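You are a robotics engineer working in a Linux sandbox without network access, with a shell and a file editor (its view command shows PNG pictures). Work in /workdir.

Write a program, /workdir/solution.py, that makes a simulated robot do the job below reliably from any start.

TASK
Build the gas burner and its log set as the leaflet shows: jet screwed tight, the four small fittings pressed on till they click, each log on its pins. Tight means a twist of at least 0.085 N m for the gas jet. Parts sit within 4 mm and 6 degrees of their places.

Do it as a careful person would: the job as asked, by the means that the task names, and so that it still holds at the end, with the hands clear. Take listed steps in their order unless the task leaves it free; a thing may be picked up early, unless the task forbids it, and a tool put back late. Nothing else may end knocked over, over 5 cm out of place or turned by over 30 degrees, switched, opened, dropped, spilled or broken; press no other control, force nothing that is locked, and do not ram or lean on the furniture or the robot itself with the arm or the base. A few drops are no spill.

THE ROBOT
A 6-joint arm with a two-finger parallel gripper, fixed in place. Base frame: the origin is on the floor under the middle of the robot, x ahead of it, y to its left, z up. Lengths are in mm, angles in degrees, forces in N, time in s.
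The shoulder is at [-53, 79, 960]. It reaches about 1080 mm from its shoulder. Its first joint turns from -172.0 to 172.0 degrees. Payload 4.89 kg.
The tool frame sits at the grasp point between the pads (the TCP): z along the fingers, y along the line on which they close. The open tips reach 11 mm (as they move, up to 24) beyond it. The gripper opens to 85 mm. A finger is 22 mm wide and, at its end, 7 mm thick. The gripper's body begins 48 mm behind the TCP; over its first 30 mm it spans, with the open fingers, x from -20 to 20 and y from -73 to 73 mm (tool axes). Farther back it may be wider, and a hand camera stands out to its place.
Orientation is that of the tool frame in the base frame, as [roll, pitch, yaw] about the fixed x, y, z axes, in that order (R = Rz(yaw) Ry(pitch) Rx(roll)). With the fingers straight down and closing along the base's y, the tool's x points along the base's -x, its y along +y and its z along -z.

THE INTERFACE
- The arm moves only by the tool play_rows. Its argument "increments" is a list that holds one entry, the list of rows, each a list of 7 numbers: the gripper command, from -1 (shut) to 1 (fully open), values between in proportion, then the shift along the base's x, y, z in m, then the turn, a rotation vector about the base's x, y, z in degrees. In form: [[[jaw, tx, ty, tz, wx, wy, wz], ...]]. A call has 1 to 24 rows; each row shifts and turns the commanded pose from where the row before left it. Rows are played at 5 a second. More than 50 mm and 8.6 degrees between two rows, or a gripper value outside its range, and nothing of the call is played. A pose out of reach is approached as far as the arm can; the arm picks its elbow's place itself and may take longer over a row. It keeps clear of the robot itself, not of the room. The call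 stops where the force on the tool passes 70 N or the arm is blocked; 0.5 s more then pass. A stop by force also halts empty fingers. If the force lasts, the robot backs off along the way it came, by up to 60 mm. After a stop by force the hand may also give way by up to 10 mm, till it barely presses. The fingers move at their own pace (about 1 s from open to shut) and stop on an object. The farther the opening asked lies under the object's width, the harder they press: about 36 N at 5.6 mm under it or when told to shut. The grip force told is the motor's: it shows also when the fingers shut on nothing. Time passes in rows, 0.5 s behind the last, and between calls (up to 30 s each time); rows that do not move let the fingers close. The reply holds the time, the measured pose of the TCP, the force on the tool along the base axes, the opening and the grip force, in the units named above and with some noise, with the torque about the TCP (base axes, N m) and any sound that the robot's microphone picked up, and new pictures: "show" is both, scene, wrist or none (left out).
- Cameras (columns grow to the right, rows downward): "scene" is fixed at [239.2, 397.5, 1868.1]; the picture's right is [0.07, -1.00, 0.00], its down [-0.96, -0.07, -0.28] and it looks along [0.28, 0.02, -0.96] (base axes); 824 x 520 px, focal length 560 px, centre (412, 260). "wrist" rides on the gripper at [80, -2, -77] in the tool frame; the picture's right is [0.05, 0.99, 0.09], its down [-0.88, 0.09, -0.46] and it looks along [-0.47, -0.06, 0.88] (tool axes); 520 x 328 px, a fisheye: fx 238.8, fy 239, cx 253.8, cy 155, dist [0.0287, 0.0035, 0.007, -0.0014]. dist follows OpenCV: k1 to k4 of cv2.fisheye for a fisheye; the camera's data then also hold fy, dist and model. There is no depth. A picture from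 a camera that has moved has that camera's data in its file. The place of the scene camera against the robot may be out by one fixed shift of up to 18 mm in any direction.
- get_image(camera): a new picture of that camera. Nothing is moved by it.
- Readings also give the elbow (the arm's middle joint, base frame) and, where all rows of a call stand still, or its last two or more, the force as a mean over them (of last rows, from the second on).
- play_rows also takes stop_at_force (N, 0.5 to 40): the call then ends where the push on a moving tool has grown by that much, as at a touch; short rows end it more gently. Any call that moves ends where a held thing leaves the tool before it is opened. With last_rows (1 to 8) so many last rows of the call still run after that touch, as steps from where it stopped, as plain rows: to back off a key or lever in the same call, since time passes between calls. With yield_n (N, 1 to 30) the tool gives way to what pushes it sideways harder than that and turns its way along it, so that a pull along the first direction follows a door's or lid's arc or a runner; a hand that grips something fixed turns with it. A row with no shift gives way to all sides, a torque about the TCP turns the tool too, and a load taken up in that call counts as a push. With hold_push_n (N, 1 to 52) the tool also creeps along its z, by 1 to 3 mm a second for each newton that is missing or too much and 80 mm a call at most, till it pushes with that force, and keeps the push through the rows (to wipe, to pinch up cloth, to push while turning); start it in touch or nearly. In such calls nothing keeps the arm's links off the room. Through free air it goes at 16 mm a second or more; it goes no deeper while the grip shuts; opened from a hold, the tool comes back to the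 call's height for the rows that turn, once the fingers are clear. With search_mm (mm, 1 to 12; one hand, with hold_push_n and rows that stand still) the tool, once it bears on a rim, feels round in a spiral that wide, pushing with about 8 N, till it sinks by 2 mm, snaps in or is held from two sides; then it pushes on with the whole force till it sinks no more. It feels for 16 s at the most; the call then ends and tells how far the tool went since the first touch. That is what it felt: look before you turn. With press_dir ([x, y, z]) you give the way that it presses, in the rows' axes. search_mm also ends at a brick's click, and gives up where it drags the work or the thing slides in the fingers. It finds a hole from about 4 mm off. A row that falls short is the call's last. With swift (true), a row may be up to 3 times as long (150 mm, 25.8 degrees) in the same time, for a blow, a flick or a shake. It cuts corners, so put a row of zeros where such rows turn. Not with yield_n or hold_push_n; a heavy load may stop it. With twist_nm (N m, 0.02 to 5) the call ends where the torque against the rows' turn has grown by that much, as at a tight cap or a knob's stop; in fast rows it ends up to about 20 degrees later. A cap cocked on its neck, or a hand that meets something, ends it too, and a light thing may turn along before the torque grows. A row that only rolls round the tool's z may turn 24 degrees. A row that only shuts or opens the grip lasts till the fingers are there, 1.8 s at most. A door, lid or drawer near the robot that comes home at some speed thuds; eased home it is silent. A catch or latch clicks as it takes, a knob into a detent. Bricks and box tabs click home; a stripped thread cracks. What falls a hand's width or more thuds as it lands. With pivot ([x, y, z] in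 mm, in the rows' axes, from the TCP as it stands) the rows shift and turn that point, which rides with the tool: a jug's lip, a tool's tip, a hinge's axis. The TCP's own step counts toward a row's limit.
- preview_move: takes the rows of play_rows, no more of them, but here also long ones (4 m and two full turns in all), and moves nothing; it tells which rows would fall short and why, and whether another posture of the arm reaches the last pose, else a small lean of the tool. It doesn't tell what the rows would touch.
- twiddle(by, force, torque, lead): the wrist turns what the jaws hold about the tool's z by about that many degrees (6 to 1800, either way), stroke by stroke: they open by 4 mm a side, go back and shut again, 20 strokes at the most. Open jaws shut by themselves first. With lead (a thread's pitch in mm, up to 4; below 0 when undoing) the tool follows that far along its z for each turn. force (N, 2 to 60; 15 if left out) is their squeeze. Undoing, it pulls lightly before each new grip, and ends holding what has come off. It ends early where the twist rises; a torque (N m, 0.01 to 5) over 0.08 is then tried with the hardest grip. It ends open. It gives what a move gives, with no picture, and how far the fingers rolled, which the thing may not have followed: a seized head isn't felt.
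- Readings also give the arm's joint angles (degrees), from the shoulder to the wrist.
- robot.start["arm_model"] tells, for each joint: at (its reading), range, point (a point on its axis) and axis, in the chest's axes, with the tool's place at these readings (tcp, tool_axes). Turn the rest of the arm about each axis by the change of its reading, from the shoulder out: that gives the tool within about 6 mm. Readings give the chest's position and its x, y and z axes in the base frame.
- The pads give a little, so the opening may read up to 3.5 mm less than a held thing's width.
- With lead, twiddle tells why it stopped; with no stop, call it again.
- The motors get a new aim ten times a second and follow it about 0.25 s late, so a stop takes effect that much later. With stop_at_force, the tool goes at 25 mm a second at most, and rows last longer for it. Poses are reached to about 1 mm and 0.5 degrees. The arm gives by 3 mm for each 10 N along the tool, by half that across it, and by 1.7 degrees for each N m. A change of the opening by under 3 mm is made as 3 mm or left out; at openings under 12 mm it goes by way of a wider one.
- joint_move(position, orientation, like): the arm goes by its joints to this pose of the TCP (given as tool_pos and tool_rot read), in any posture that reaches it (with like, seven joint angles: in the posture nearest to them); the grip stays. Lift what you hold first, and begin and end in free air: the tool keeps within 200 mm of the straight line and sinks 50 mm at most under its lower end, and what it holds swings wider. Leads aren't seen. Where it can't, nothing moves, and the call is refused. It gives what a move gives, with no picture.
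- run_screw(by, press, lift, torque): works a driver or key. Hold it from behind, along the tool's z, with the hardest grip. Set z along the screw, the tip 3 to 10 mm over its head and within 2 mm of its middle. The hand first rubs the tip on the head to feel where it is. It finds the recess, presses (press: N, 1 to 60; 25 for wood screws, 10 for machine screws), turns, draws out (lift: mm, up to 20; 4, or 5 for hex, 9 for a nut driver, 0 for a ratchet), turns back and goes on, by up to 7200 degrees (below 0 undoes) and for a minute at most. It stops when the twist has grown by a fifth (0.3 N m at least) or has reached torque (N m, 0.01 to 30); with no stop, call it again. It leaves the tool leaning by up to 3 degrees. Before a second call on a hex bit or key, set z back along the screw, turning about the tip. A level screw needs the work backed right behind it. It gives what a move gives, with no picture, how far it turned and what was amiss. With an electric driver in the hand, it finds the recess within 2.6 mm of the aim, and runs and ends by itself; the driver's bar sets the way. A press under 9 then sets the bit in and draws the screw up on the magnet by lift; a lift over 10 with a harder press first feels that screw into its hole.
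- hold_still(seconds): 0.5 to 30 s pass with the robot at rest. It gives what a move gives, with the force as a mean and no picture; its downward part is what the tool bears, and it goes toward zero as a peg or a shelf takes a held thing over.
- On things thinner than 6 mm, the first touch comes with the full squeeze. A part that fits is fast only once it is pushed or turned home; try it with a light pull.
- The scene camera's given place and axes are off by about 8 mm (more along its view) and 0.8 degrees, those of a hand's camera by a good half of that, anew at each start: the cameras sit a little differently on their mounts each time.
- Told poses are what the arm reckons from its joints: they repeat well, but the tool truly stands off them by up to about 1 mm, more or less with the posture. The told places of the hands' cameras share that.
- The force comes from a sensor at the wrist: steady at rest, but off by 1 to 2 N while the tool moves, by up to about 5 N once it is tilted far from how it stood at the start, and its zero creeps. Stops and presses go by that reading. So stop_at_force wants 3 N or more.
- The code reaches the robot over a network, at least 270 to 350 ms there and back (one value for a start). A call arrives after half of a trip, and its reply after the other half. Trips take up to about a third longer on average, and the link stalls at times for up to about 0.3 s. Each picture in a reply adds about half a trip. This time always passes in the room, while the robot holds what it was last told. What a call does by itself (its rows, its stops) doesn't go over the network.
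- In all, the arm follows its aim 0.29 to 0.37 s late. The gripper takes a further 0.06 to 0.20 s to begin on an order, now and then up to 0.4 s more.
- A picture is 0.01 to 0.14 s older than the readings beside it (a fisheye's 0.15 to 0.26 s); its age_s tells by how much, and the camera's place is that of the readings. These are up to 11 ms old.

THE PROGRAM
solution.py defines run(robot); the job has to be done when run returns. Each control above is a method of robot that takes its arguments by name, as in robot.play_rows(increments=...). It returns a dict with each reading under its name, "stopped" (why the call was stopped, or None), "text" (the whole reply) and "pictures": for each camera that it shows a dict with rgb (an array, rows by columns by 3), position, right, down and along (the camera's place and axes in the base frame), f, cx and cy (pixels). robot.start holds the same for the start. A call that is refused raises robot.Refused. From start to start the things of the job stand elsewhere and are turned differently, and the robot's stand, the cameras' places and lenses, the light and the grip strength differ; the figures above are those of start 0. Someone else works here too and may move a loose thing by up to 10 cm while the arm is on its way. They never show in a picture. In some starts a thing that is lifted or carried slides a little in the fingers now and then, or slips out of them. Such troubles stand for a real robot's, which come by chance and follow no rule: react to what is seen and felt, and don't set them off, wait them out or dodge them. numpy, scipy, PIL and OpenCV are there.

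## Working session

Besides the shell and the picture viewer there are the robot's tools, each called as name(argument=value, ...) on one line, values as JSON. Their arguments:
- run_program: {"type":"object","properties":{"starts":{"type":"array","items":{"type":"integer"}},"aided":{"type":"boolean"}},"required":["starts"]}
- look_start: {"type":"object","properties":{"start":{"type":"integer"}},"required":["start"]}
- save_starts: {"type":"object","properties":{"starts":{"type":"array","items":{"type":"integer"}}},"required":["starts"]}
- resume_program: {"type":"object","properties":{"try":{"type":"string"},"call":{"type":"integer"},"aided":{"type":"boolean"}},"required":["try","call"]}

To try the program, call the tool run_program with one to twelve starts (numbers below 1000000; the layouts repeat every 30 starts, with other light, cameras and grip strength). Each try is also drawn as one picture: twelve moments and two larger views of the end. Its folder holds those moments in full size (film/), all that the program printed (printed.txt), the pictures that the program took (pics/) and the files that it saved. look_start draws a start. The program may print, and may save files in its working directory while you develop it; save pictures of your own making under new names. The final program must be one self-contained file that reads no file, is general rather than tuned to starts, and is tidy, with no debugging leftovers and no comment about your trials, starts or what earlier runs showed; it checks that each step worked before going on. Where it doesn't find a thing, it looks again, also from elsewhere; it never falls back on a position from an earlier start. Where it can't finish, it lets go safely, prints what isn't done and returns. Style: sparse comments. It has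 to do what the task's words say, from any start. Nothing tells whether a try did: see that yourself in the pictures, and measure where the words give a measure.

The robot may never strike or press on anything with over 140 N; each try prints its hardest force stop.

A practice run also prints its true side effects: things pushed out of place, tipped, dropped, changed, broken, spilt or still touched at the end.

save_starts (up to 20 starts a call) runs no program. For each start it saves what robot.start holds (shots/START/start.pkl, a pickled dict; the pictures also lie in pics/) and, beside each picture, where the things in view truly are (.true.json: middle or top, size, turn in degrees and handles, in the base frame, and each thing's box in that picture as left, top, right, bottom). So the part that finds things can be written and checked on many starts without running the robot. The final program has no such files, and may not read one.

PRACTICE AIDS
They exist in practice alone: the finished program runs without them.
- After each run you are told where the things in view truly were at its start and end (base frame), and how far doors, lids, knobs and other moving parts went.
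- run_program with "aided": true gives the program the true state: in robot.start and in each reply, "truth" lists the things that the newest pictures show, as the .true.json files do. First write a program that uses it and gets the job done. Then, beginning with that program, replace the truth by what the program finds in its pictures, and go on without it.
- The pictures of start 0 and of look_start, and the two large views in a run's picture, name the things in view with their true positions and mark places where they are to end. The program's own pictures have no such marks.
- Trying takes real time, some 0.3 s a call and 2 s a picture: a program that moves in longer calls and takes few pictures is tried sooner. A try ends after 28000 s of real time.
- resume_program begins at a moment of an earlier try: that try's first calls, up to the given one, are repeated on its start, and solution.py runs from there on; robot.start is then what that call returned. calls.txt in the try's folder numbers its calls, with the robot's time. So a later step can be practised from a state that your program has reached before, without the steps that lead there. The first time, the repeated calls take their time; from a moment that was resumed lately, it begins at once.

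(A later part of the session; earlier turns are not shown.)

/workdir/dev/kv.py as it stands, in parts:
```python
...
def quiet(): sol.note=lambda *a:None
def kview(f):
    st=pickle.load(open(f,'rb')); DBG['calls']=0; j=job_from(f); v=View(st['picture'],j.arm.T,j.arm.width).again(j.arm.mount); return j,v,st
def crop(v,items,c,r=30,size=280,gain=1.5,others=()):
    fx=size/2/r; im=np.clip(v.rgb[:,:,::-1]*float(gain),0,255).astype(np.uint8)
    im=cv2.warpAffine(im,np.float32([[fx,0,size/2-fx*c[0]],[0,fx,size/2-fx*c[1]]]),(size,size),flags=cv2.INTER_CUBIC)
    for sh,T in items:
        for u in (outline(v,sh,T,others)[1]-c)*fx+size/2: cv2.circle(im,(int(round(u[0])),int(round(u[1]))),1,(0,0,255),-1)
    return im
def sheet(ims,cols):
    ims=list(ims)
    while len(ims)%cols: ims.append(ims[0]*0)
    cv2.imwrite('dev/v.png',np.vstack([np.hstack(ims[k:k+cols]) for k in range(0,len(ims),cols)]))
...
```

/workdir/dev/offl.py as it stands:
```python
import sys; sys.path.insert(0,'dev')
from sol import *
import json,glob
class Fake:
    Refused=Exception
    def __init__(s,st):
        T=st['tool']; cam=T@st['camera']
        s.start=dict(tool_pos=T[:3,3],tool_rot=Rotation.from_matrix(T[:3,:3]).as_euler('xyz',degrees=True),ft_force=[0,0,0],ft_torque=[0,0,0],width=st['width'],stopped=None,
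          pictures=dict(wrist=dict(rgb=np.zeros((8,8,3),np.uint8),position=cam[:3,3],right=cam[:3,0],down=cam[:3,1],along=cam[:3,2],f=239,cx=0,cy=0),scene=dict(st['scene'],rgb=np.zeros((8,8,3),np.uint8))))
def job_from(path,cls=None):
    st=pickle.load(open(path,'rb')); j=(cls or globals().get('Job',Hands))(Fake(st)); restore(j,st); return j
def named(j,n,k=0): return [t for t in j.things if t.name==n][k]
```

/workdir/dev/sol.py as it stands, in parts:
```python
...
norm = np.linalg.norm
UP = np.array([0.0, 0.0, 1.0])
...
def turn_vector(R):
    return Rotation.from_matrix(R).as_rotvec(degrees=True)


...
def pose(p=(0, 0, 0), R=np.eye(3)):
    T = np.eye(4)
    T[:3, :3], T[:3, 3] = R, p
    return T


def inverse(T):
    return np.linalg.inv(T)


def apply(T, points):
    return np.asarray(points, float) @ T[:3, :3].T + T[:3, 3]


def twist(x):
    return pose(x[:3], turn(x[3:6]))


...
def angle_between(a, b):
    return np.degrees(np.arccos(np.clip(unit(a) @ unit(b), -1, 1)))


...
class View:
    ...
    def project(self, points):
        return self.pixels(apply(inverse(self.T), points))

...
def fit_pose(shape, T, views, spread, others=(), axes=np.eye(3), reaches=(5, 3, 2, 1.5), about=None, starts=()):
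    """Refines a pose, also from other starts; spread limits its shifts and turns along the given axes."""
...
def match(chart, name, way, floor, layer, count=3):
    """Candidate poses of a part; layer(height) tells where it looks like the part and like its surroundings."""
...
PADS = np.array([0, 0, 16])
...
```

run_program(starts=[436,437,438,439,440,441,442,443,444,445,446,447], aided=true)

```text
start 436: the program ran to its end; ended at 1073 s after 452 calls; force stops 0; side effects: none; picture: runs/070_start436/film.png
truly, at the start (base frame, mm): burner bar middle [392.0, 726.0, 759.0], turned 38.0 degrees; grate bar middle [701.0, 343.0, 783.0], turned 117.0 degrees; grate bar middle [715.0, 283.0, 783.0], turned -58.0 degrees; oak log middle [397.0, 853.0, 768.0], turned 33.0 degrees; ash log middle [167.0, 814.0, 768.0], turned -157.0 degrees; birch log middle [848.0, 224.0, 756.0], turned -38.0 degrees; charred log middle [891.0, 532.0, 756.0], turned -15.0 degrees; birch log middle [869.0, 383.0, 756.0], turned -48.0 degrees; gas jet middle [595.0, 291.0, 753.0], turned 171.0 degrees; pilot hood middle [404.0, 404.0, 752.0], turned -40.0 degrees; spark electrode middle [768.0, 485.0, 752.0], turned 19.0 degrees; flame sensor middle [524.0, 295.0, 751.0], turned 131.0 degrees; igniter button middle [717.0, 200.0, 754.0], turned 39.0 degrees
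truly, at the end (base frame, mm): burner bar middle [549.0, 541.0, 789.0], turned -59.0 degrees; grate bar middle [509.0, 608.0, 799.0], turned 121.0 degrees; grate bar middle [591.0, 470.0, 799.0], turned -59.0 degrees; oak log middle [589.0, 562.0, 840.0], turned -59.0 degrees; ash log middle [511.0, 516.0, 840.0], turned 121.0 degrees; birch log middle [591.0, 471.0, 862.0], turned 6.0 degrees; charred log middle [550.0, 539.0, 862.0], turned -149.0 degrees; birch log middle [509.0, 607.0, 862.0], turned 56.0 degrees; pilot hood middle [417.0, 558.0, 782.0], turned 152.0 degrees; spark electrode middle [440.0, 520.0, 784.0], turned -74.0 degrees; flame sensor middle [463.0, 481.0, 786.0], turned -90.0 degrees; igniter button middle [517.0, 391.0, 774.0], turned -18.0 degrees; burner pan middle [535.0, 530.0, 769.0], turned -59.0 degrees; wooden rest middle [386.0, 744.0, 748.0], turned -57.0 degrees; leaflet middle [762.0, 852.0, 876.0], turned -48.0 degrees
gas jet: tightened with 0.28 N m
flame sensor: the part slipped out of the fingers
The burner and its log set are built.

start 437: the program ran to its end; ended at 1149 s after 498 calls; force stops 0; side effects: none; picture: runs/070_start437/film.png
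truly, at the start (base frame, mm): burner bar middle [301.0, 605.0, 749.0], turned 69.0 degrees; grate bar middle [637.0, 267.0, 773.0], turned -34.0 degrees; grate bar middle [736.0, 278.0, 773.0], turned 138.0 degrees; oak log middle [170.0, 732.0, 758.0], turned -146.0 degrees; ash log middle [210.0, 580.0, 758.0], turned -118.0 degrees; birch log middle [858.0, 520.0, 746.0], turned -19.0 degrees; charred log middle [787.0, 91.0, 746.0], turned 134.0 degrees; birch log middle [864.0, 254.0, 746.0], turned 119.0 degrees; gas jet middle [742.0, 525.0, 743.0], turned 74.0 degrees; pilot hood middle [570.0, 284.0, 743.0], turned -50.0 degrees; spark electrode middle [599.0, 614.0, 742.0], turned 52.0 degrees; flame sensor middle [686.0, 414.0, 741.0], turned 9.0 degrees; igniter button middle [521.0, 279.0, 744.0], turned -105.0 degrees; wooden rest middle [302.0, 591.0, 738.0], turned -37.0 degrees; burner pan middle [483.0, 487.0, 759.0], turned -36.0 degrees
truly, at the end (base frame, mm): burner bar middle [492.0, 503.0, 779.0], turned -37.0 degrees; grate bar middle [430.0, 549.0, 789.0], turned 144.0 degrees; grate bar middle [559.0, 454.0, 789.0], turned 144.0 degrees; oak log middle [522.0, 538.0, 830.0], turned -36.0 degrees; ash log middle [468.0, 466.0, 830.0], turned -36.0 degrees; birch log middle [430.0, 548.0, 852.0], turned -101.0 degrees; charred log middle [495.0, 502.0, 852.0], turned 54.0 degrees; birch log middle [557.0, 455.0, 852.0], turned -152.0 degrees; pilot hood middle [364.0, 468.0, 772.0], turned 161.0 degrees; spark electrode middle [400.0, 442.0, 774.0], turned -80.0 degrees; flame sensor middle [436.0, 415.0, 776.0], turned -97.0 degrees; igniter button middle [520.0, 352.0, 765.0], turned -80.0 degrees; burner pan middle [483.0, 487.0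, 759.0], turned -36.0 degrees; wooden rest middle [302.0, 591.0, 738.0], turned -37.0 degrees; leaflet middle [595.0, 823.0, 867.0], turned -46.0 degrees
gas jet: tightened with 0.28 N m
flame sensor: the part slipped out of the fingers
The burner and its log set are built.

start 438: the program ran to its end; ended at 1200 s after 499 calls; force stops 0; side effects: none; picture: runs/070_start438/film.png
truly, at the start (base frame, mm): burner bar middle [252.0, 752.0, 749.0], turned 64.0 degrees; grate bar middle [559.0, 347.0, 773.0], turned -42.0 degrees; grate bar middle [21.0, 855.0, 773.0], turned -28.0 degrees; oak log middle [175.0, 797.0, 759.0], turned 57.0 degrees; ash log middle [784.0, 365.0, 759.0], turned 127.0 degrees; birch log middle [695.0, 267.0, 746.0], turned 123.0 degrees; charred log middle [838.0, 602.0, 746.0], turned 119.0 degrees; birch log middle [713.0, 654.0, 746.0], turned 39.0 degrees; gas jet middle [586.0, 499.0, 744.0], turned 100.0 degrees; pilot hood middle [316.0, 457.0, 743.0], turned 118.0 degrees; spark electrode middle [375.0, 416.0, 743.0], turned -116.0 degrees; flame sensor middle [515.0, 708.0, 741.0], turned 129.0 degrees; igniter button middle [490.0, 382.0, 745.0], turned 133.0 degrees; burner pan middle [404.0, 602.0, 759.0], turned -36.0 degrees
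truly, at the end (base frame, mm): burner bar middle [412.0, 618.0, 779.0], turned -36.0 degrees; grate bar middle [350.0, 663.0, 789.0], turned -36.0 degrees; grate bar middle [480.0, 570.0, 789.0], turned -36.0 degrees; oak log middle [441.0, 654.0, 831.0], turned -35.0 degrees; ash log middle [388.0, 580.0, 831.0], turned 144.0 degrees; birch log middle [479.0, 571.0, 852.0], turned 30.0 degrees; charred log middle [414.0, 616.0, 852.0], turned -125.0 degrees; birch log middle [350.0, 663.0, 852.0], turned 80.0 degrees; pilot hood middle [285.0, 582.0, 772.0], turned 160.0 degrees; spark electrode middle [321.0, 555.0, 774.0], turned -26.0 degrees; flame sensor middle [358.0, 529.0, 776.0], turned -62.0 degrees; igniter button middle [443.0, 468.0, 765.0], turned 116.0 degrees; burner pan middle [404.0, 602.0, 759.0], turned -36.0 degrees; wooden rest middle [255.0, 767.0, 738.0], turned -35.0 degrees; leaflet middle [529.0, 900.0, 867.0], turned -30.0 degrees
gas jet: tightened with 0.23 N m
charred log: the part slipped out of the fingers
The burner and its log set are built.

start 439: the program ran to its end; ended at 1099 s after 481 calls; force stops 0; side effects: none; picture: runs/070_start439/film.png
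truly, at the start (base frame, mm): burner bar middle [337.0, 788.0, 761.0], turned 53.0 degrees; grate bar middle [662.0, 330.0, 784.0], turned -32.0 degrees; grate bar middle [807.0, 340.0, 784.0], turned -136.0 degrees; oak log middle [147.0, 861.0, 770.0], turned 60.0 degrees; ash log middle [247.0, 812.0, 770.0], turned -114.0 degrees; birch log middle [719.0, 229.0, 757.0], turned 70.0 degrees; charred log middle [751.0, 583.0, 757.0], turned 21.0 degrees; birch log middle [829.0, 397.0, 757.0], turned -46.0 degrees; gas jet middle [570.0, 275.0, 755.0], turned -17.0 degrees; pilot hood middle [536.0, 367.0, 754.0], turned 24.0 degrees; spark electrode middle [604.0, 355.0, 754.0], turned 126.0 degrees; flame sensor middle [472.0, 401.0, 752.0], turned -61.0 degrees; igniter button middle [788.0, 223.0, 756.0], turned 44.0 degrees
truly, at the end (base frame, mm): burner bar middle [494.0, 630.0, 790.0], turned -44.0 degrees; grate bar middle [439.0, 684.0, 800.0], turned 135.0 degrees; grate bar middle [553.0, 572.0, 800.0], turned 135.0 degrees; oak log middle [527.0, 660.0, 842.0], turned -45.0 degrees; ash log middle [464.0, 596.0, 842.0], turned -45.0 degrees; birch log middle [552.0, 572.0, 863.0], turned -159.0 degrees; charred log middle [496.0, 629.0, 863.0], turned -135.0 degrees; birch log middle [440.0, 684.0, 863.0], turned -110.0 degrees; pilot hood middle [362.0, 614.0, 783.0], turned 168.0 degrees; spark electrode middle [394.0, 583.0, 785.0], turned -45.0 degrees; flame sensor middle [426.0, 551.0, 787.0], turned -70.0 degrees; igniter button middle [501.0, 477.0, 776.0], turned 134.0 degrees; burner pan middle [484.0, 616.0, 770.0], turned -45.0 degrees; wooden rest middle [368.0, 805.0, 749.0], turned -40.0 degrees; leaflet middle [708.0, 881.0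, 878.0], turned -47.0 degrees
gas jet: tightened with 0.23 N m
grate bar: the part slipped out of the fingers
The burner and its log set are built.

start 440: the program ran to its end; ended at 1171 s after 512 calls; force stops 0; side effects: none; picture: runs/070_start440/film.png
truly, at the start (base frame, mm): burner bar middle [351.0, 685.0, 761.0], turned 48.0 degrees; grate bar middle [646.0, 249.0, 784.0], turned 54.0 degrees; grate bar middle [293.0, 874.0, 784.0], turned -16.0 degrees; oak log middle [306.0, 732.0, 770.0], turned 44.0 degrees; ash log middle [763.0, 375.0, 770.0], turned 49.0 degrees; birch log middle [787.0, 152.0, 757.0], turned -7.0 degrees; charred log middle [968.0, 304.0, 757.0], turned -160.0 degrees; birch log middle [720.0, 592.0, 757.0], turned 132.0 degrees; gas jet middle [888.0, 408.0, 755.0], turned -10.0 degrees; pilot hood middle [387.0, 460.0, 754.0], turned -98.0 degrees; spark electrode middle [830.0, 279.0, 754.0], turned -45.0 degrees; flame sensor middle [993.0, 482.0, 753.0], turned 114.0 degrees; igniter button middle [661.0, 338.0, 756.0], turned 137.0 degrees; burner pan middle [522.0, 545.0, 770.0], turned -45.0 degrees
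truly, at the end (base frame, mm): burner bar middle [532.0, 559.0, 791.0], turned -45.0 degrees; grate bar middle [478.0, 614.0, 800.0], turned -45.0 degrees; grate bar middle [590.0, 501.0, 800.0], turned -45.0 degrees; oak log middle [566.0, 589.0, 842.0], turned -45.0 degrees; ash log middle [502.0, 525.0, 842.0], turned -45.0 degrees; birch log middle [590.0, 501.0, 863.0], turned 20.0 degrees; charred log middle [535.0, 557.0, 863.0], turned 45.0 degrees; birch log middle [478.0, 613.0, 863.0], turned 70.0 degrees; pilot hood middle [400.0, 544.0, 784.0], turned 148.0 degrees; spark electrode middle [432.0, 512.0, 786.0], turned -47.0 degrees; flame sensor middle [464.0, 480.0, 788.0], turned -60.0 degrees; igniter button middle [537.0, 406.0, 776.0], turned -13.0 degrees; burner pan middle [522.0, 545.0, 770.0], turned -45.0 degrees; wooden rest middle [347.0, 681.0, 749.0], turned -45.0 degrees; leaflet middle [727.0, 843.0, 878.0], turned -43.0 degrees
gas jet: tightened with 0.30 N m
The burner and its log set are built.

start 441: the program ran to its end; ended at 1151 s after 500 calls; force stops 0; side effects: none; picture: runs/070_start441/film.png
truly, at the start (base frame, mm): burner bar middle [418.0, 620.0, 745.0], turned 42.0 degrees; grate bar middle [684.0, 111.0, 770.0], turned 108.0 degrees; grate bar middle [772.0, 12.0, 770.0], turned 100.0 degrees; oak log middle [353.0, 703.0, 756.0], turned 23.0 degrees; ash log middle [321.0, 893.0, 756.0], turned -13.0 degrees; birch log middle [862.0, 346.0, 743.0], turned -123.0 degrees; charred log middle [774.0, 288.0, 743.0], turned 106.0 degrees; birch log middle [724.0, 618.0, 743.0], turned 168.0 degrees; gas jet middle [827.0, 148.0, 741.0], turned 23.0 degrees; pilot hood middle [981.0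, 257.0, 740.0], turned 8.0 degrees; spark electrode middle [879.0, 228.0, 740.0], turned 137.0 degrees; flame sensor middle [866.0, 425.0, 738.0], turned 27.0 degrees; igniter button middle [721.0, 531.0, 742.0], turned 50.0 degrees; wooden rest middle [411.0, 644.0, 735.0], turned -70.0 degrees; burner pan middle [560.0, 458.0, 756.0], turned -59.0 degrees
truly, at the end (base frame, mm): burner bar middle [574.0, 469.0, 776.0], turned -59.0 degrees; grate bar middle [534.0, 536.0, 786.0], turned 121.0 degrees; grate bar middle [616.0, 399.0, 786.0], turned 121.0 degrees; oak log middle [614.0, 490.0, 828.0], turned -59.0 degrees; ash log middle [536.0, 444.0, 828.0], turned -59.0 degrees; birch log middle [616.0, 399.0, 849.0], turned -174.0 degrees; charred log middle [575.0, 467.0, 849.0], turned 31.0 degrees; birch log middle [534.0, 535.0, 849.0], turned -124.0 degrees; pilot hood middle [442.0, 486.0, 769.0], turned 151.0 degrees; spark electrode middle [465.0, 448.0, 771.0], turned -58.0 degrees; flame sensor middle [489.0, 409.0, 773.0], turned -74.0 degrees; igniter button middle [543.0, 319.0, 762.0], turned -12.0 degrees; burner pan middle [560.0, 458.0, 756.0], turned -59.0 degrees; wooden rest middle [411.0, 644.0, 735.0], turned -70.0 degrees
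gas jet: tightened with 0.27 N m
The burner and its log set are built.

start 442: the program ran to its end; ended at 1090 s after 485 calls; force stops 0; side effects: none; picture: runs/070_start442/film.png
truly, at the start (base frame, mm): burner bar middle [417.0, 608.0, 756.0], turned 35.0 degrees; grate bar middle [577.0, 205.0, 780.0], turned -32.0 degrees; grate bar middle [647.0, 124.0, 780.0], turned -48.0 degrees; oak log middle [316.0, 808.0, 765.0], turned 50.0 degrees; ash log middle [436.0, 737.0, 765.0], turned 23.0 degrees; birch log middle [825.0, 230.0, 753.0], turned 131.0 degrees; charred log middle [734.0, 1.0, 753.0], turned -152.0 degrees; birch log middle [933.0, 278.0, 753.0], turned 2.0 degrees; gas jet middle [764.0, 401.0, 750.0], turned -33.0 degrees; pilot hood middle [687.0, 295.0, 749.0], turned 10.0 degrees; spark electrode middle [371.0, 408.0, 749.0], turned -49.0 degrees; flame sensor middle [665.0, 557.0, 748.0], turned 12.0 degrees; igniter button middle [753.0, 512.0, 751.0], turned -105.0 degrees; burner pan middle [556.0, 451.0, 766.0], turned -57.0 degrees
truly, at the end (base frame, mm): burner bar middle [569.0, 462.0, 786.0], turned -57.0 degrees; grate bar middle [527.0, 527.0, 796.0], turned -57.0 degrees; grate bar middle [614.0, 394.0, 796.0], turned -57.0 degrees; oak log middle [608.0, 484.0, 837.0], turned 123.0 degrees; ash log middle [533.0, 435.0, 837.0], turned -57.0 degrees; birch log middle [528.0, 527.0, 859.0], turned 58.0 degrees; charred log middle [571.0, 461.0, 859.0], turned 33.0 degrees; birch log middle [614.0, 395.0, 859.0], turned 8.0 degrees; pilot hood middle [437.0, 475.0, 779.0], turned 155.0 degrees; spark electrode middle [462.0, 437.0, 781.0], turned -72.0 degrees; flame sensor middle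 [486.0, 399.0, 783.0], turned -99.0 degrees; igniter button middle [543.0, 311.0, 771.0], turned 108.0 degrees; burner pan middle [556.0, 451.0, 766.0], turned -57.0 degrees; wooden rest middle [406.0, 608.0, 745.0], turned -51.0 degrees; leaflet middle [874.0, 565.0, 873.0], turned -59.0 degrees
gas jet: tightened with 0.25 N m
The burner and its log set are built.

start 443: the program ran to its end; ended at 1203 s after 553 calls; force stops 0; side effects: none; picture: runs/070_start443/film.png
truly, at the start (base frame, mm): burner bar middle [247.0, 611.0, 764.0], turned 42.0 degrees; grate bar middle [77.0, 763.0, 788.0], turned -150.0 degrees; grate bar middle [741.0, 567.0, 788.0], turned 51.0 degrees; oak log middle [220.0, 686.0, 773.0], turned 40.0 degrees; ash log middle [721.0, 278.0, 773.0], turned 130.0 degrees; birch log middle [851.0, 122.0, 761.0], turned -122.0 degrees; charred log middle [755.0, 395.0, 761.0], turned 139.0 degrees; birch log middle [876.0, 313.0, 761.0], turned 23.0 degrees; gas jet middle [552.0, 272.0, 758.0], turned 64.0 degrees; pilot hood middle [679.0, 223.0, 758.0], turned 70.0 degrees; spark electrode middle [637.0, 577.0, 757.0], turned 82.0 degrees; flame sensor middle [818.0, 433.0, 756.0], turned 112.0 degrees; igniter button middle [575.0, 679.0, 759.0], turned 13.0 degrees; wooden rest middle [294.0, 647.0, 753.0], turned -38.0 degrees; burner pan middle [475.0, 506.0, 774.0], turned -53.0 degrees
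truly, at the end (base frame, mm): burner bar middle [488.0, 518.0, 794.0], turned -53.0 degrees; grate bar middle [537.0, 453.0, 804.0], turned 127.0 degrees; grate bar middle [440.0, 580.0, 804.0], turned 127.0 degrees; oak log middle [524.0, 543.0, 845.0], turned -53.0 degrees; ash log middle [453.0, 490.0, 845.0], turned 127.0 degrees; birch log middle [536.0, 454.0, 867.0], turned 13.0 degrees; charred log middle [489.0, 517.0, 867.0], turned -142.0 degrees; birch log middle [441.0, 579.0, 867.0], turned 62.0 degrees; pilot hood middle [355.0, 521.0, 787.0], turned 160.0 degrees; spark electrode middle [382.0, 485.0, 789.0], turned -54.0 degrees; flame sensor middle [409.0, 449.0, 791.0], turned -98.0 degrees; igniter button middle [473.0, 366.0, 779.0], turned 83.0 degrees; burner pan middle [475.0, 506.0, 774.0], turned -53.0 degrees; wooden rest middle [294.0, 647.0, 753.0], turned -38.0 degrees; leaflet middle [683.0, 798.0, 881.0], turned -36.0 degrees
gas jet: tightened with 0.24 N m
The burner and its log set are built.

start 444: the program ran to its end; ended at 1226 s after 538 calls; force stops 0; side effects: none; picture: runs/070_start444/film.png
truly, at the start (base frame, mm): burner bar middle [338.0, 756.0, 758.0], turned 52.0 degrees; grate bar middle [651.0, 397.0, 782.0], turned -49.0 degrees; grate bar middle [697.0, 326.0, 782.0], turned -33.0 degrees; oak log middle [231.0, 812.0, 768.0], turned 64.0 degrees; ash log middle [68.0, 873.0, 768.0], turned -69.0 degrees; birch log middle [802.0, 233.0, 755.0], turned 46.0 degrees; charred log middle [782.0, 464.0, 755.0], turned -51.0 degrees; birch log middle [889.0, 542.0, 755.0], turned 133.0 degrees; gas jet middle [638.0, 722.0, 753.0], turned -28.0 degrees; pilot hood middle [445.0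, 468.0, 752.0], turned 70.0 degrees; spark electrode middle [758.0, 591.0, 752.0], turned -176.0 degrees; flame sensor middle [692.0, 553.0, 750.0], turned 168.0 degrees; igniter button middle [720.0, 616.0, 754.0], turned -128.0 degrees
truly, at the end (base frame, mm): burner bar middle [503.0, 648.0, 788.0], turned -40.0 degrees; grate bar middle [443.0, 698.0, 798.0], turned 140.0 degrees; grate bar middle [566.0, 595.0, 798.0], turned 140.0 degrees; oak log middle [534.0, 681.0, 840.0], turned 140.0 degrees; ash log middle [476.0, 612.0, 840.0], turned 140.0 degrees; birch log middle [565.0, 596.0, 861.0], turned -155.0 degrees; charred log middle [505.0, 647.0, 861.0], turned -130.0 degrees; birch log middle [444.0, 697.0, 861.0], turned 75.0 degrees; pilot hood middle [373.0, 622.0, 781.0], turned 159.0 degrees; spark electrode middle [407.0, 593.0, 783.0], turned -41.0 degrees; flame sensor middle [441.0, 564.0, 785.0], turned -87.0 degrees; igniter button middle [522.0, 496.0, 774.0], turned 175.0 degrees; burner pan middle [493.0, 634.0, 768.0], turned -40.0 degrees; wooden rest middle [334.0, 780.0, 747.0], turned -27.0 degrees; leaflet middle [648.0, 946.0, 876.0], turned -49.0 degrees
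gas jet: tightened with 0.22 N m
The burner and its log set are built.

start 445: the program ran to its end; ended at 1132 s after 497 calls; force stops 0; side effects: none; picture: runs/070_start445/film.png
truly, at the start (base frame, mm): burner bar middle [397.0, 752.0, 750.0], turned -135.0 degrees; grate bar middle [632.0, 297.0, 774.0], turned -37.0 degrees; grate bar middle [676.0, 220.0, 774.0], turned -52.0 degrees; oak log middle [216.0, 954.0, 759.0], turned -105.0 degrees; ash log middle [357.0, 803.0, 759.0], turned -135.0 degrees; birch log middle [724.0, 153.0, 747.0], turned 25.0 degrees; charred log middle [799.0, 95.0, 747.0], turned -112.0 degrees; birch log middle [880.0, 392.0, 747.0], turned 116.0 degrees; gas jet middle [529.0, 305.0, 744.0], turned 64.0 degrees; pilot hood middle [500.0, 354.0, 744.0], turned -45.0 degrees; spark electrode middle [689.0, 432.0, 743.0], turned -161.0 degrees; flame sensor middle [659.0, 635.0, 742.0], turned -142.0 degrees; igniter button middle [407.0, 486.0, 745.0], turned -114.0 degrees; burner pan middle [543.0, 552.0, 760.0], turned -50.0 degrees; wooden rest middle [368.0, 697.0, 739.0], turned -43.0 degrees
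truly, at the end (base frame, mm): burner bar middle [556.0, 566.0, 780.0], turned -50.0 degrees; grate bar middle [506.0, 624.0, 790.0], turned -50.0 degrees; grate bar middle [609.0, 502.0, 790.0], turned 130.0 degrees; oak log middle [592.0, 592.0, 831.0], turned 130.0 degrees; ash log middle [522.0, 534.0, 831.0], turned 130.0 degrees; birch log middle [607.0, 503.0, 853.0], turned 15.0 degrees; charred log middle [557.0, 564.0, 853.0], turned 40.0 degrees; birch log middle [505.0, 623.0, 853.0], turned 65.0 degrees; pilot hood middle [423.0, 561.0, 773.0], turned 160.0 degrees; spark electrode middle [452.0, 527.0, 775.0], turned -49.0 degrees; flame sensor middle [481.0, 492.0, 777.0], turned -94.0 degrees; igniter button middle [548.0, 412.0, 765.0], turned -44.0 degrees; burner pan middle [544.0, 552.0, 760.0], turned -50.0 degrees; wooden rest middle [368.0, 697.0, 739.0], turned -43.0 degrees; leaflet middle [752.0, 796.0, 868.0], turned -58.0 degrees
gas jet: tightened with 0.28 N m
The burner and its log set are built.

start 446: the program ran to its end; ended at 1238 s after 569 calls; force stops 0; side effects: none; picture: runs/070_start446/film.png
truly, at the start (base frame, mm): burner bar middle [323.0, 814.0, 751.0], turned -119.0 degrees; grate bar middle [679.0, 591.0, 775.0], turned 150.0 degrees; grate bar middle [668.0, 469.0, 775.0], turned -47.0 degrees; oak log middle [62.0, 895.0, 761.0], turned 85.0 degrees; ash log middle [191.0, 802.0, 761.0], turned 65.0 degrees; birch log middle [827.0, 484.0, 748.0], turned -114.0 degrees; charred log middle [854.0, 650.0, 748.0], turned -103.0 degrees; birch log middle [926.0, 381.0, 748.0], turned 91.0 degrees; gas jet middle [513.0, 875.0, 746.0], turned 179.0 degrees; pilot hood middle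 [452.0, 515.0, 745.0], turned -75.0 degrees; spark electrode middle [718.0, 375.0, 745.0], turned -94.0 degrees; flame sensor middle [800.0, 558.0, 743.0], turned 51.0 degrees; igniter button middle [532.0, 453.0, 747.0], turned -145.0 degrees
truly, at the end (base frame, mm): burner bar middle [490.0, 693.0, 781.0], turned -32.0 degrees; grate bar middle [425.0, 734.0, 791.0], turned 148.0 degrees; grate bar middle [560.0, 650.0, 791.0], turned -32.0 degrees; oak log middle [516.0, 730.0, 833.0], turned 148.0 degrees; ash log middle [468.0, 654.0, 833.0], turned 148.0 degrees; birch log middle [424.0, 734.0, 854.0], turned -97.0 degrees; charred log middle [492.0, 693.0, 854.0], turned -122.0 degrees; birch log middle [559.0, 650.0, 854.0], turned -147.0 degrees; pilot hood middle [366.0, 649.0, 774.0], turned -90.0 degrees; spark electrode middle [404.0, 625.0, 776.0], turned -56.0 degrees; flame sensor middle [442.0, 601.0, 778.0], turned -45.0 degrees; igniter button middle [531.0, 546.0, 767.0], turned -11.0 degrees; burner pan middle [483.0, 677.0, 761.0], turned -32.0 degrees; wooden rest middle [275.0, 753.0, 740.0], turned -46.0 degrees; leaflet middle [607.0, 1016.0, 869.0], turned -33.0 degrees
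gas jet: tightened with 0.24 N m
pilot hood: the part slipped out of the fingers
The burner and its log set are built.

start 447: the program ran to its end; ended at 1189 s after 526 calls; force stops 0; side effects: none; picture: runs/070_start447/film.png
truly, at the start (base frame, mm): burner bar middle [239.0, 804.0, 757.0], turned 67.0 degrees; grate bar middle [619.0, 598.0, 781.0], turned 140.0 degrees; grate bar middle [684.0, 460.0, 781.0], turned -48.0 degrees; oak log middle [75.0, 910.0, 767.0], turned 56.0 degrees; ash log middle [134.0, 848.0, 767.0], turned 44.0 degrees; birch log middle [804.0, 609.0, 754.0], turned 136.0 degrees; charred log middle [716.0, 399.0, 754.0], turned 36.0 degrees; birch log middle [758.0, 563.0, 754.0], turned 149.0 degrees; gas jet middle [801.0, 459.0, 752.0], turned -81.0 degrees; pilot hood middle [834.0, 325.0, 751.0], turned -64.0 degrees; spark electrode middle [876.0, 498.0, 751.0], turned 178.0 degrees; flame sensor middle [712.0, 681.0, 749.0], turned 154.0 degrees; igniter button middle [585.0, 406.0, 753.0], turned -179.0 degrees
truly, at the end (base frame, mm): burner bar middle [450.0, 708.0, 787.0], turned -32.0 degrees; grate bar middle [385.0, 750.0, 797.0], turned 148.0 degrees; grate bar middle [521.0, 666.0, 797.0], turned -32.0 degrees; oak log middle [476.0, 746.0, 839.0], turned -32.0 degrees; ash log middle [429.0, 669.0, 839.0], turned -32.0 degrees; birch log middle [520.0, 667.0, 860.0], turned -147.0 degrees; charred log middle [453.0, 708.0, 860.0], turned 58.0 degrees; birch log middle [386.0, 750.0, 860.0], turned -97.0 degrees; pilot hood middle [326.0, 665.0, 780.0], turned 162.0 degrees; spark electrode middle [364.0, 641.0, 782.0], turned -32.0 degrees; flame sensor middle [402.0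, 617.0, 784.0], turned -46.0 degrees; igniter button middle [491.0, 561.0, 773.0], turned 0.0 degrees; burner pan middle [444.0, 693.0, 767.0], turned -32.0 degrees; leaflet middle [596.0, 958.0, 875.0], turned -24.0 degrees; wooden rest middle [258.0, 847.0, 746.0], turned -26.0 degrees
gas jet: tightened with 0.25 N m
The burner and its log set are built.
```

```bash
cd /workdir && dev/sum.sh 070
```

```text
== 070_start436 ga bu pi f sp
   [219 flame sensor SLIP] fl ig gr gr as oa bi bi ch JUDGE ok 1.02
== 070_start437 (spot@30 0.0) ga bu pi f sp f
   [240 flame sensor SLIP] fl ig gr gr as oa bi bi ch JUDGE ok 2.34
== 070_start438 ga f bu pi sp fl (last@250 0.00) (spot@252 0.0) ig gr gr as oa bi bi RAKE@432
   [449 charred log SLIP] (spot@459 0.0) ch JUDGE ok 2.02
== 070_start439 ga f bu pi sp fl ig gr
   [311 grate bar SLIP] gr as oa bi bi ch JUDGE ok 1.85
== 070_start440 f (meas@60 0.47) ga f bu pi sp RAKE@229 f fl ig gr gr as oa bi bi ch JUDGE ok 1.70
== 070_start441 (meas@46 0.44) ga f bu pi sp f fl ig gr gr f as (reg@414 0.64) (reg@419 0.63) oa bi bi ch JUDGE ok 1.48
== 070_start442 ga bu pi sp f fl ig gr gr as oa (reg@429 0.64) bi bi ch JUDGE ok 1.19
== 070_start443 ga bu pix4 f sp f fl ig gr gr as oa bi bi ch JUDGE ok 1.32
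== 070_start444 f ga f bu pi sp f fl ig gr gr as oa RAKE@454 bi bi ch JUDGE ok 1.85
== 070_start445 ga bu pi f sp f fl ig gr gr as oa (last@412 0.00) (spot@414 0.0) bi bi ch JUDGE ok 1.93
== 070_start446 f (reg@62 0.59) ga bu
   [131 pilot hood SLIP] (spot@135 0.41) pix5 sp f fl ig gr.47 gr.48 as (reg@467 0.60) (reg@469 0.62) (reg@473 0.62) oa bi bi f ch JUDGE ok 1.50
== 070_start447 ga f bu pi f sp f fl ig gr gr as oa.71 bi f bi ch JUDGE ok 1.79
```

```bash
cd /workdir && awk '/plan pilot/,/check pilot/' runs/070_start443/notes.txt | grep -v '>' | cut -c1-170 | head -50; echo; awk '/SLIP|slipped/,/check pilot/' runs/070_start446/notes.txt | grep -v '>' | cut -c1-170 | head -70
```

```text
[110 344s cpu39] plan pilot hood 5.17 [ -6. 457. 777.  11.  52. -72.] [ 67. 495. 795.  -0. 140. -90.]
[113 354s cpu39] last look 0.86 [ 0.14 -0.37  0.  ] off [ 0.2 -0.2 -0.3] yaw 70.0 tilt 89
[120 366s cpu39] gripped 16.70 [ 1.4 -0.2  0.6] [0.21 0.34 0.23]
[121 368s cpu39] lifted 16.70 [ 1.5 -0.4 -0.6] [0.05 0.18 0.14]
[124 377s cpu39] register [-0.76  0.18 -0.41] [0.   0.   0.16] 0.91
[124 377s cpu39] measure 4 [0.4  0.13 0.07] [0.16 4.57 0.41] 0.98 off [ 0.5 -0.2  0.5] yaw 157.0 tilt 0
[127 382s cpu40] aligned 4.93 [ 0.02  0.18 -0.08] [-0.17 -0.01 -0.03]
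[128 382s cpu40] register [-0.04  0.13 -0.13] [-0.    0.    0.02] 0.91
[128 382s cpu40] measure 4 [ 0.03 -0.07  0.03] [0.14 0.38 0.24] 0.98 off [0.3 0.2 1.1] yaw 157.0 tilt 5
[131 387s cpu40] aligned 0.16 [-0.02  0.11 -0.39] [-0.04 -0.37 -0.  ]
[134 392s cpu40] snapshot 
[135 392s cpu40] register [ 0.01 -0.1   0.03] [-0.  0.  0.] 0.89
[135 392s cpu40] measure 4 [0.05 0.08 0.  ] [0.04 0.14 0.12] 0.94 off [0.2 0.1 1.3] yaw 157.0 tilt 5
[136 394s cpu40] aligned 0.14 [0.06 0.02 0.06] [0.2  0.25 0.06]
[136 394s cpu40] try 0 0
[138 397s cpu40] ease 11.00 [ 0.3 -0.1  0.3] [ 0.01  0.04 -0.02]
[139 398s cpu40] ease 10.97 [ 0.2 -0.3  2.9] [-0.05 -0.02 -0.05]
[140 400s cpu40] ease 10.97 [-0.4 -1.3  7.6] [-0.11 -0.1  -0.06]
[143 402s cpu40] register [0.04 0.03 0.2 ] [-0.  0.  0.] 0.88
[143 402s cpu40] measure 4 [ 0.1  -0.21  0.11] [-0.03 -0.01 -0.13] 0.88 off [ 0.2 -0.1  0.4] yaw 157.0 tilt 5
[146 407s cpu40] aligned 0.78 [0.44 0.02 0.15] [-0.04 -0.4   0.04]
[146 407s cpu40] try 0 0
[151 414s cpu40] ease 10.59 [0.  0.1 0.5] [-0.01  0.04  0.02]
[152 416s cpu40] ease 10.65 [ 0.1 -0.3  3.1] [-0.04  0.    0.  ]
[153 417s cpu40] ease 10.62 [-0.7 -1.5  7.9] [-0.1  -0.09 -0.01]
[155 420s cpu40] try 2 0
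[160 427s cpu40] ease 10.83 [-0.2  0.   0.4] [-0.01 -0.01 -0.02]
[161 428s cpu40] ease 10.76 [ 0.  -0.5  3. ] [-0.03 -0.04 -0.02]
[162 430s cpu40] ease 10.66 [-0.6 -1.5  7.7] [-0.12 -0.14 -0.06]
[164 432s cpu40] try -2 0
[169 441s cpu40] ease 2.09 [-0.1  0.3  1.3] [ 0.02 -0.01  0.01]
[170 442s cpu40] ease 1.92 [0.  0.  3.3] [ 0.01 -0.01  0.01]
[179 460s cpu40] touched [0.   0.45 0.62] [ 0.3 -0.1  1.2]
[180 462s cpu40] pressing [0.3  0.75 0.52] [-0.1 -0.8  7.3]
[181 464s cpu40] pressing [0.4  0.85 0.32] [-0.1 -1.2 14. ]
[182 465s cpu40] pressing [1.2  1.15 0.32] [-0.8 -1.9 21. ]
[183 467s cpu40] pressing [ 0.6   0.85 -0.88] [-3.  -4.3 26. ]
[189 476s cpu40] register [0.34 0.08 0.23] [ 0.   -0.   -0.08] 0.83
[189 476s cpu40] check pilot hood [-0.34  0.13  0.26] [ 0.08 -0.03 -0.01] 0.85 off [-0.4  0.3  0.5] yaw 160.0 tilt 0

[131 390s cpu45] TROUBLE pilot hood the part slipped out of the fingers
[135 398s cpu46] spot pilot hood 0.41 off [-6.8 14.3  9.6] yaw -149.0 tilt 88
[142 415s cpu46] spot pilot hood 1.23 off [-0.2 -0.8  0.1] yaw -149.0 tilt 88
[144 419s cpu47] spot pilot hood 1.07 off [-0.2 -0.3  0.1] yaw -149.0 tilt 88
[144 419s cpu49] plan pilot hood 5.03 [ 29. 477. 765.  -1.  66. -91.] [ 73. 609. 779.   0. 155. -90.]
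[148 435s cpu49] last look 0.89 [ 0.26 -0.5   0.  ] off [ 0.  -0.8  0.2] yaw -149.0 tilt 88
[153 444s cpu49] gripped 16.30 [ 0.6  0.4 -0.2] [-0.54 -0.16 -0.06]
[154 446s cpu49] lifted 16.30 [ 0.7  0.4 -1.6] [0.02 0.2  0.02]
[157 454s cpu49] register [-0.32 -0.04 -0.54] [0.   0.   0.07] 0.83
[157 454s cpu49] measure 4 [0.27 0.01 0.19] [-0.02 -0.49 -0.04] 0.88 off [-0.4 -0.2  1.5] yaw -89.0 tilt 1
[158 456s cpu50] aligned 4.34 [-0.18  0.14  0.13] [0.02 0.09 0.01]
[159 456s cpu50] register [-0.04 -0.13 -0.19] [0.   0.   0.04] 0.82
[159 456s cpu50] measure 4 [ 0.09  0.1  -0.08] [-0.01 -0.13 -0.01] 0.92 off [-0.5  0.4  1.7] yaw -89.0 tilt 1
[159 456s cpu50] aligned 0.60 [-0.22  0.27  0.49] [0.05 0.21 0.  ]
[160 458s cpu50] snapshot 
[161 458s cpu50] register [-0.09  0.22 -0.07] [-0.    0.   -0.05] 0.79
[161 458s cpu50] measure 4 [-0.48  0.02 -0.03] [ 0.01 -4.25  0.03] 0.73 off [-0.4  0.4  0.3] yaw -89.0 tilt 1
[163 462s cpu50] aligned 1.62 [ 0.29 -0.5  -0.18] [-0.25 -0.28  0.12]
[164 462s cpu50] register [ 0.16 -0.11 -0.02] [-0.    0.    0.03] 0.75
[164 462s cpu50] measure 4 [-0.01 -0.14 -0.12] [-0.01  0.06 -0.1 ] 0.69 off [-0.2  0.1  1.2] yaw -89.0 tilt 6
[166 465s cpu50] aligned 0.21 [ 0.05 -0.12 -0.06] [-0.18  0.17 -0.11]
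[166 465s cpu50] try 0 0
[168 468s cpu50] ease 11.32 [0.6 0.5 0.9] [ 0.01  0.04 -0.06]
[169 470s cpu50] ease 11.26 [ 0.3 -0.3  3. ] [-0.02 -0.02 -0.06]
[170 472s cpu50] ease 11.33 [-0.4 -1.5  7.4] [-0.07 -0.11 -0.1 ]
[173 474s cpu50] register [-0.04  0.07  0.32] [-0.    0.   -0.04] 0.79
[173 474s cpu50] measure 4 [0.13 0.06 0.18] [ 0.   -0.02  0.03] 0.65 off [ 0.2 -0.   1.1] yaw -89.0 tilt 5
[174 476s cpu50] aligned 1.56 [ 0.29 -0.32 -0.22] [-0.15  0.17 -0.  ]
[175 476s cpu50] register [ 0.04 -0.06 -0.44] [-0.    0.   -0.03] 0.75
[175 476s cpu51] measure 4 [ 0.39  0.04 -0.33] [-0.01  4.23  0.01] 0.71 off [-0.1  0.1  1.8] yaw -89.0 tilt 5
[178 481s cpu51] aligned 0.87 [ 0.61 -0.64  0.33] [0.03 0.08 0.06]
[178 481s cpu51] try 0 0
[180 484s cpu51] ease 11.32 [0.5 0.4 0.9] [ 0.01  0.   -0.01]
[181 486s cpu51] ease 11.35 [ 0.4 -0.4  3. ] [-0.01 -0.02 -0.02]
[182 487s cpu51] ease 11.32 [ 0.3 -1.5  7.6] [-0.06 -0.07 -0.06]
[184 490s cpu51] try 2 0
[187 494s cpu51] ease 11.52 [0.1 0.3 1.1] [-0.02 -0.04  0.02]
[188 496s cpu51] ease 11.49 [-0.4 -0.5  3.1] [-0.03 -0.09  0.03]
[189 498s cpu51] ease 11.46 [-0.5 -1.7  7.3] [-0.08 -0.21 -0.02]
[191 500s cpu51] try -2 0
[194 504s cpu51] ease 11.52 [ 0.3 -0.1  0.5] [0.04 0.   0.03]
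[195 506s cpu51] ease 11.45 [ 0.4 -0.6  3. ] [0.03 0.01 0.01]
[196 508s cpu51] ease 11.52 [-0.2 -2.1  7.8] [ 0.01 -0.06  0.03]
[199 510s cpu51] register [-0.14  0.1   0.22] [-0.    0.    0.03] 0.79
[199 510s cpu51] measure 4 [ 0.15 -0.02  0.12] [ 0.   -0.13 -0.03] 0.66 off [-0.6  0.2  1.4] yaw -89.0 tilt 1
[200 512s cpu51] aligned 2.01 [-0.3  -0.21  0.23] [0.04 0.21 0.09]
[201 512s cpu51] register [ 0.1  -0.2  -0.17] [-0.  0.  0.] 0.77
[201 512s cpu51] measure 4 [-0.41  0.13  0.14] [ 0.   -4.29  0.09] 0.65 off [-0.7  0.1  1.1] yaw -89.0 tilt 1
[204 517s cpu51] aligned 1.58 [-0.67  0.75  0.77] [-0.1  -0.27  0.01]
[205 517s cpu51] register [0.04 0.17 0.  ] [-0.    0.    0.03] 0.76
[205 517s cpu51] measure 4 [ 0.32 -0.06 -0.44] [-0.01  4.3  -0.09] 0.73 off [-0.2  0.1  1.5] yaw -89.0 tilt 5
[208 522s cpu51] aligned 1.17 [0.34 0.35 0.14] [-0.35 -0.51  0.02]
[208 522s cpu51] try 0 0
[213 530s cpu51] ease 9.96 [ 0.2  0.4 -0.4] [-0.02 -0.01 -0.03]
[214 531s cpu51] ease 10.16 [-2.   0.6  2.4] [ 0.   -0.03  0.02]
[215 533s cpu51] ease 7.56 [-0.1  2.6  0.9] [ 0.07 -0.04  0.09]
[216 534s cpu51] ease 5.66 [ 0.7  0.2 -0.1] [0.02 0.   0.04]
[217 536s cpu51] ease 4.56 [0.3 0.3 0. ] [0.03 0.03 0.  ]
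[218 538s cpu51] ease 3.40 [ 0.2 -0.2  2.7] [ 0.01 -0.06  0.06]
[219 539s cpu51] ease 3.47 [ 0.  -1.3  5.8] [-0.01 -0.09  0.08]
[226 556s cpu51] touched [-0.19  0.7   1.21] [ 0.3 -0.5  1.3]
[227 558s cpu51] pressing [0.01 1.   1.11] [ 0.2 -0.7  6.7]
[228 559s cpu51] pressing [0.11 0.8  0.91] [-0.1 -1.  12.3]
[229 561s cpu51] pressing [-0.29  0.7  -0.29] [-2.2 -1.8 16.3]
[235 570s cpu51] register [-0.19 -0.18 -0.  ] [ 0.   -0.   -0.21] 0.83
[235 570s cpu51] check pilot hood [-0.26  0.21  0.24] [-0.04 -0.07 -0.01] 0.80 off [-0.5 -0.5  0.2] yaw -90.0 tilt 0
```

```bash
cd /workdir && ls runs | cut -d_ -f1 | uniq -c | awk '$1>=6{printf "%s(%s) ",$2,$1}'; echo; for r in 054 055 056 057 058 059 060 061 062 063 064 065 070; do dev/sum.sh $r 2>/dev/null; done | grep -o ' [a-z][a-z]\(\.[0-9]*\)\?x[0-9]*' | sed 's/\.[0-9]*//' | sort | uniq -c; for r in 054 055 056 057 058 059 060 061 062 063 064 065 070; do dev/sum.sh $r 2>/dev/null; done | grep -c JUDGE
```

```text
010(12) 011(12) 031(8) 033(10) 035(10) 036(12) 038(12) 048(12) 049(12) 053(12) 055(12) 063(12) 064(6) 065(12) 066(8) 070(12) 
      1  pix4
      1  pix5
36
```

```bash
cd /workdir && for r in 036 038 048 049 055 063 065 070; do dev/sum.sh $r 2>/dev/null; done | grep -o ' [a-z][a-z]\(\.[0-9]*\)\?x[0-9]*' | sed 's/\.[0-9]*//' | sort | uniq -c; cat > dev/t_jump.py <<'P'
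import glob,re,numpy as np
for r in '048 049 055 063 065 070'.split():
  for d in sorted(glob.glob(f'runs/{r}_start*')):
    name=None; seq=[]
    for l in open(d+'/notes.txt'):
        m=re.match(r'\[(\d+) \S+ \S+\] +(.*)',l)
        if not m: continue
        c,t=m.groups()
        if t.startswith(('plan','fetch','check','TROUBLE')):
            if any(abs(s[1])>2.5 for s in seq[1:]): print(d[5:],name,' '.join(f'{c}:{a:.0f}/{g}/t{k}' for c,a,g,k in seq))
            seq=[]; name=' '.join(t.split()[1:3])
        if t.startswith('measure'):
            v=re.findall(r'\[([^\]]*)\]',t); a=float(v[1].split()[1]); g=re.findall(r'\] (\d\.\d\d) ',t)[0]
            seq.append((c,a,g,t.split()[-1]))
P
python3 dev/t_jump.py
```

```text
      1  bix2
      1  flx10
      1  flx2
      2  gax10
      1  gax2
      2  igx2
      1  pix12
      3  pix4
      1  pix5
      1  spx7
048_start175 spark electrode 163:4/0.69/t1 166:-5/0.81/t4 169:4/0.71/t1
048_start177 pilot hood 328:-0/0.50/t4 330:-6/0.70/t3 334:0/0.69/t4 338:0/0.71/t3 346:0/0.92/t3
049_start177 pilot hood 151:-0/0.70/t2 155:-5/0.79/t2 157:0/0.80/t2 160:0/0.69/t2
049_start187 pilot hood 123:4/0.95/t0 125:-5/1.00/t4 127:-0/0.95/t1 132:0/0.93/t1
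070_start436 pilot hood 119:-0/0.90/t0 121:-0/0.90/t0 124:4/0.85/t1
070_start446 pilot hood 157:-0/0.88/t1 159:-0/0.92/t1 161:-4/0.73/t1 164:0/0.69/t6 173:-0/0.65/t5 175:4/0.71/t5 199:-0/0.66/t1 201:-4/0.65/t1 205:4/0.73/t5
```

```bash
cd /workdir && for r in 036 038 048 049 055 063 065 070; do dev/sum.sh $r 2>/dev/null | tr -d '\n' | sed 's/==/\n/g' | grep 'x[0-9]' | sed -E 's/^ ([^ ]*) .* ([a-z][a-z][.0-9]*x[0-9]+).*/\1 \2/'; done | tr '\n' ';'; echo; cat > dev/t_jump.py <<'P'
import glob,re,numpy as np,collections
C=collections.defaultdict(list)
for r in '036 038 048 049 055 063 065 070'.split():
  for d in sorted(glob.glob(f'runs/{r}_start*')):
    name=None
    for l in open(d+'/notes.txt'):
        m=re.match(r'\[(\d+) \S+ \S+\] +(.*)',l)
        if not m: continue
        c,t=m.groups()
        if t.startswith(('fetch','check','TROUBLE')): name=None
        if t.startswith('plan'): name=' '.join(t.split()[1:3])
        if t.startswith('measure') and name:
            v=re.findall(r'\[([^\]]*)\]',t); a=float(v[1].split()[1]); g=re.findall(r'\] (\d\.\d\d) ',t)[0]
            C[name].append((d[5:],c,a,g,float(t.split()[-1]))); name=None
for n,L in C.items():
    print(n,len(L),' '.join(f"{d.replace('_start','/')}@{c}:{a:.0f}/t{t:.0f}" for d,c,a,g,t in L if abs(a)>2.5 or t>2.5))
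P
python3 dev/t_jump.py
```

```text
036_start61 bix2;036_start66 igx2;036_start68 spx7;038_start104 pix4; 038_start105 gax2 bu pi sp f fl ig gr gr (spot@312 0.53) as oa (spot@373 0.49)   [381 birch log SLIP] bi bi ch JUDGE ok 1.49;048_start156 igx2;048_start158 pix4;048_start177 pix12;049_start199 flx2;070_start443 pix4;070_start446 pix5;
gas jet 97 036/61@156:0/t90 063/330@41:1/t3
burner bar 93 036/61@328:4/t4 036/62@86:2/t3 049/180@90:2/t3 055/212@117:2/t3 063/212@84:2/t3
pilot hood 94 036/63@111:-0/t89 048/153@112:-0/t89 048/158@184:-1/t4 048/161@150:-1/t4 048/177@214:1/t3 048/177@328:-0/t4 049/187@123:4/t0 055/219@131:-4/t2 055/224@131:-4/t1 065/417@132:-4/t1 065/426@174:-4/t2 070/443@124:5/t0
spark electrode 93 036/63@159:-0/t90 036/71@186:0/t5 038/106@160:-5/t4 048/153@172:-4/t93 048/158@272:-4/t3 048/175@163:4/t1
flame sensor 94 036/61@470:1/t5 036/63@211:0/t100 036/66@227:1/t5 048/153@279:0/t101 048/158@334:-4/t5 049/184@283:-2/t4 055/212@266:-4/t4 055/216@235:0/t7 063/325@287:4/t3
igniter button 93 
grate bar 182 
ash log 87 036/88@412:2/t3
oak log 87 065/420@384:4/t4
birch log 169 036/54@463:3/t1 049/177@516:0/t176 049/189@476:0/t178 065/424@511:1/t7
charred log 80 
```

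```bash
cd /workdir && cat > dev/t_ms.py <<'P'
from kv import *
quiet()
ims=[]
for a in sys.argv[1:]:
    d,c=a.split('@'); f='runs/'+d.replace('/','_start')+f'/k{int(c):04d}_measure.pkl'
    try: j,v,st=kview(f)
    except Exception as e: print(a,e); continue
    tool,t=j.arm.T,j.load; tr=min(st['truth'][t.name],key=lambda x:norm(apply(tool@j.held,t.shape.middle)-x['centre']))
    out=[]
    for tip in (0,4.5,-4.5):
        fr=pose(apply(tool,PADS),tool[:3,:3]); T0=fr@twist((0,0,0,0,tip,0))@inverse(fr)@tool@j.held
        T,g=fit_pose(t.shape,T0,[v],(0.5,0.6,1,0.7,1,1),(),tool[:3,:3],(5,4,3,2,1.5),apply(tool,PADS))
        w=turn_vector((inverse(tool)@T)[:3,:3]@j.held[:3,:3].T)
        out.append(f'{w[1]:.1f}:{g:.2f}(t{angle_between(T[:3,2],UP):.0f})')
        if tip==0: ims.append(crop(v,[(t.shape,T)],v.project(apply(T,t.shape.middle)),45,280,1.2))
    print(a,t.name,'true tilt',tr['tilt'],*out,'axis in tool',j.held[:3,2].round(2))
sheet(ims,5)
P
python3 dev/t_ms.py 049/187@123 055/219@131 055/224@131 065/417@132 065/426@174 070/443@124 070/446@161 048/175@163 048/158@184 048/161@150 048/177@328 048/158@272 048/158@334 055/212@266 055/216@235 063/325@287 049/184@283
```

```text
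049/187@123 pilot hood true tilt 0 -1.0:0.88(t1) 3.8:0.95(t4) -3.7:0.82(t4) axis in tool [ 0.77  0.   -0.64]
055/219@131 pilot hood true tilt 2 -1.1:0.72(t1) 4.1:0.57(t4) -4.0:0.92(t4) axis in tool [ 0.82  0.   -0.57]
055/224@131 pilot hood true tilt 1 -0.7:0.78(t1) 4.1:0.65(t4) -4.2:0.88(t4) axis in tool [ 0.91 -0.   -0.42]
065/417@132 pilot hood true tilt 1 -0.8:0.79(t1) 3.9:0.60(t4) -4.3:0.86(t4) axis in tool [ 0.91  0.   -0.42]
065/426@174 pilot hood true tilt 2 -1.4:0.85(t2) 3.9:0.57(t4) -4.2:0.93(t4) axis in tool [ 0.91 -0.   -0.42]
070/443@124 pilot hood true tilt 0 -0.5:0.84(t1) 4.6:0.98(t5) -4.0:0.72(t4) axis in tool [ 0.77  0.   -0.64]
070/446@161 pilot hood true tilt 1 0.0:0.66(t0) 4.3:0.62(t4) -4.2:0.73(t4) axis in tool [ 0.91 -0.   -0.41]
048/175@163 spark electrode true tilt 1 0.1:0.63(t0) 4.3:0.69(t4) -5.0:0.43(t5) axis in tool [ 0.71  0.   -0.71]
048/158@184 pilot hood true tilt 4 -0.8:0.59(t1) 4.0:0.51(t4) -5.3:0.86(t5) axis in tool [ 0.82 -0.   -0.57]
048/161@150 pilot hood true tilt 4 -0.6:0.69(t1) 4.3:0.37(t4) -4.7:0.82(t5) axis in tool [ 0.91 -0.   -0.42]
048/177@328 pilot hood true tilt 4 -0.7:0.60(t1) 4.0:0.25(t4) -4.6:0.72(t5) axis in tool [ 0.91 -0.   -0.42]
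048/158@272 spark electrode true tilt 3 -1.6:0.70(t1) 4.6:0.53(t5) -4.0:0.90(t4) axis in tool [ 0.77  0.   -0.64]
048/158@334 flame sensor true tilt 5 -0.9:0.71(t1) 4.1:0.46(t4) -4.4:0.92(t4) axis in tool [ 0.91  0.   -0.42]
055/212@266 flame sensor true tilt 4 -0.7:0.71(t1) 4.0:0.50(t4) -4.1:0.92(t4) axis in tool [ 0.91 -0.   -0.42]
055/216@235 flame sensor true tilt 7 0.2:0.57(t0) 4.4:0.57(t4) -4.2:0.39(t4) axis in tool [ 0.91 -0.   -0.42]
063/325@287 flame sensor true tilt 3 0.6:0.62(t1) 3.7:0.90(t4) -3.5:0.47(t3) axis in tool [ 0.91  0.   -0.42]
049/184@283 flame sensor true tilt 4 -1.6:0.92(t2) 3.5:0.55(t3) -3.5:0.95(t4) axis in tool [ 0.91  0.   -0.42]
```

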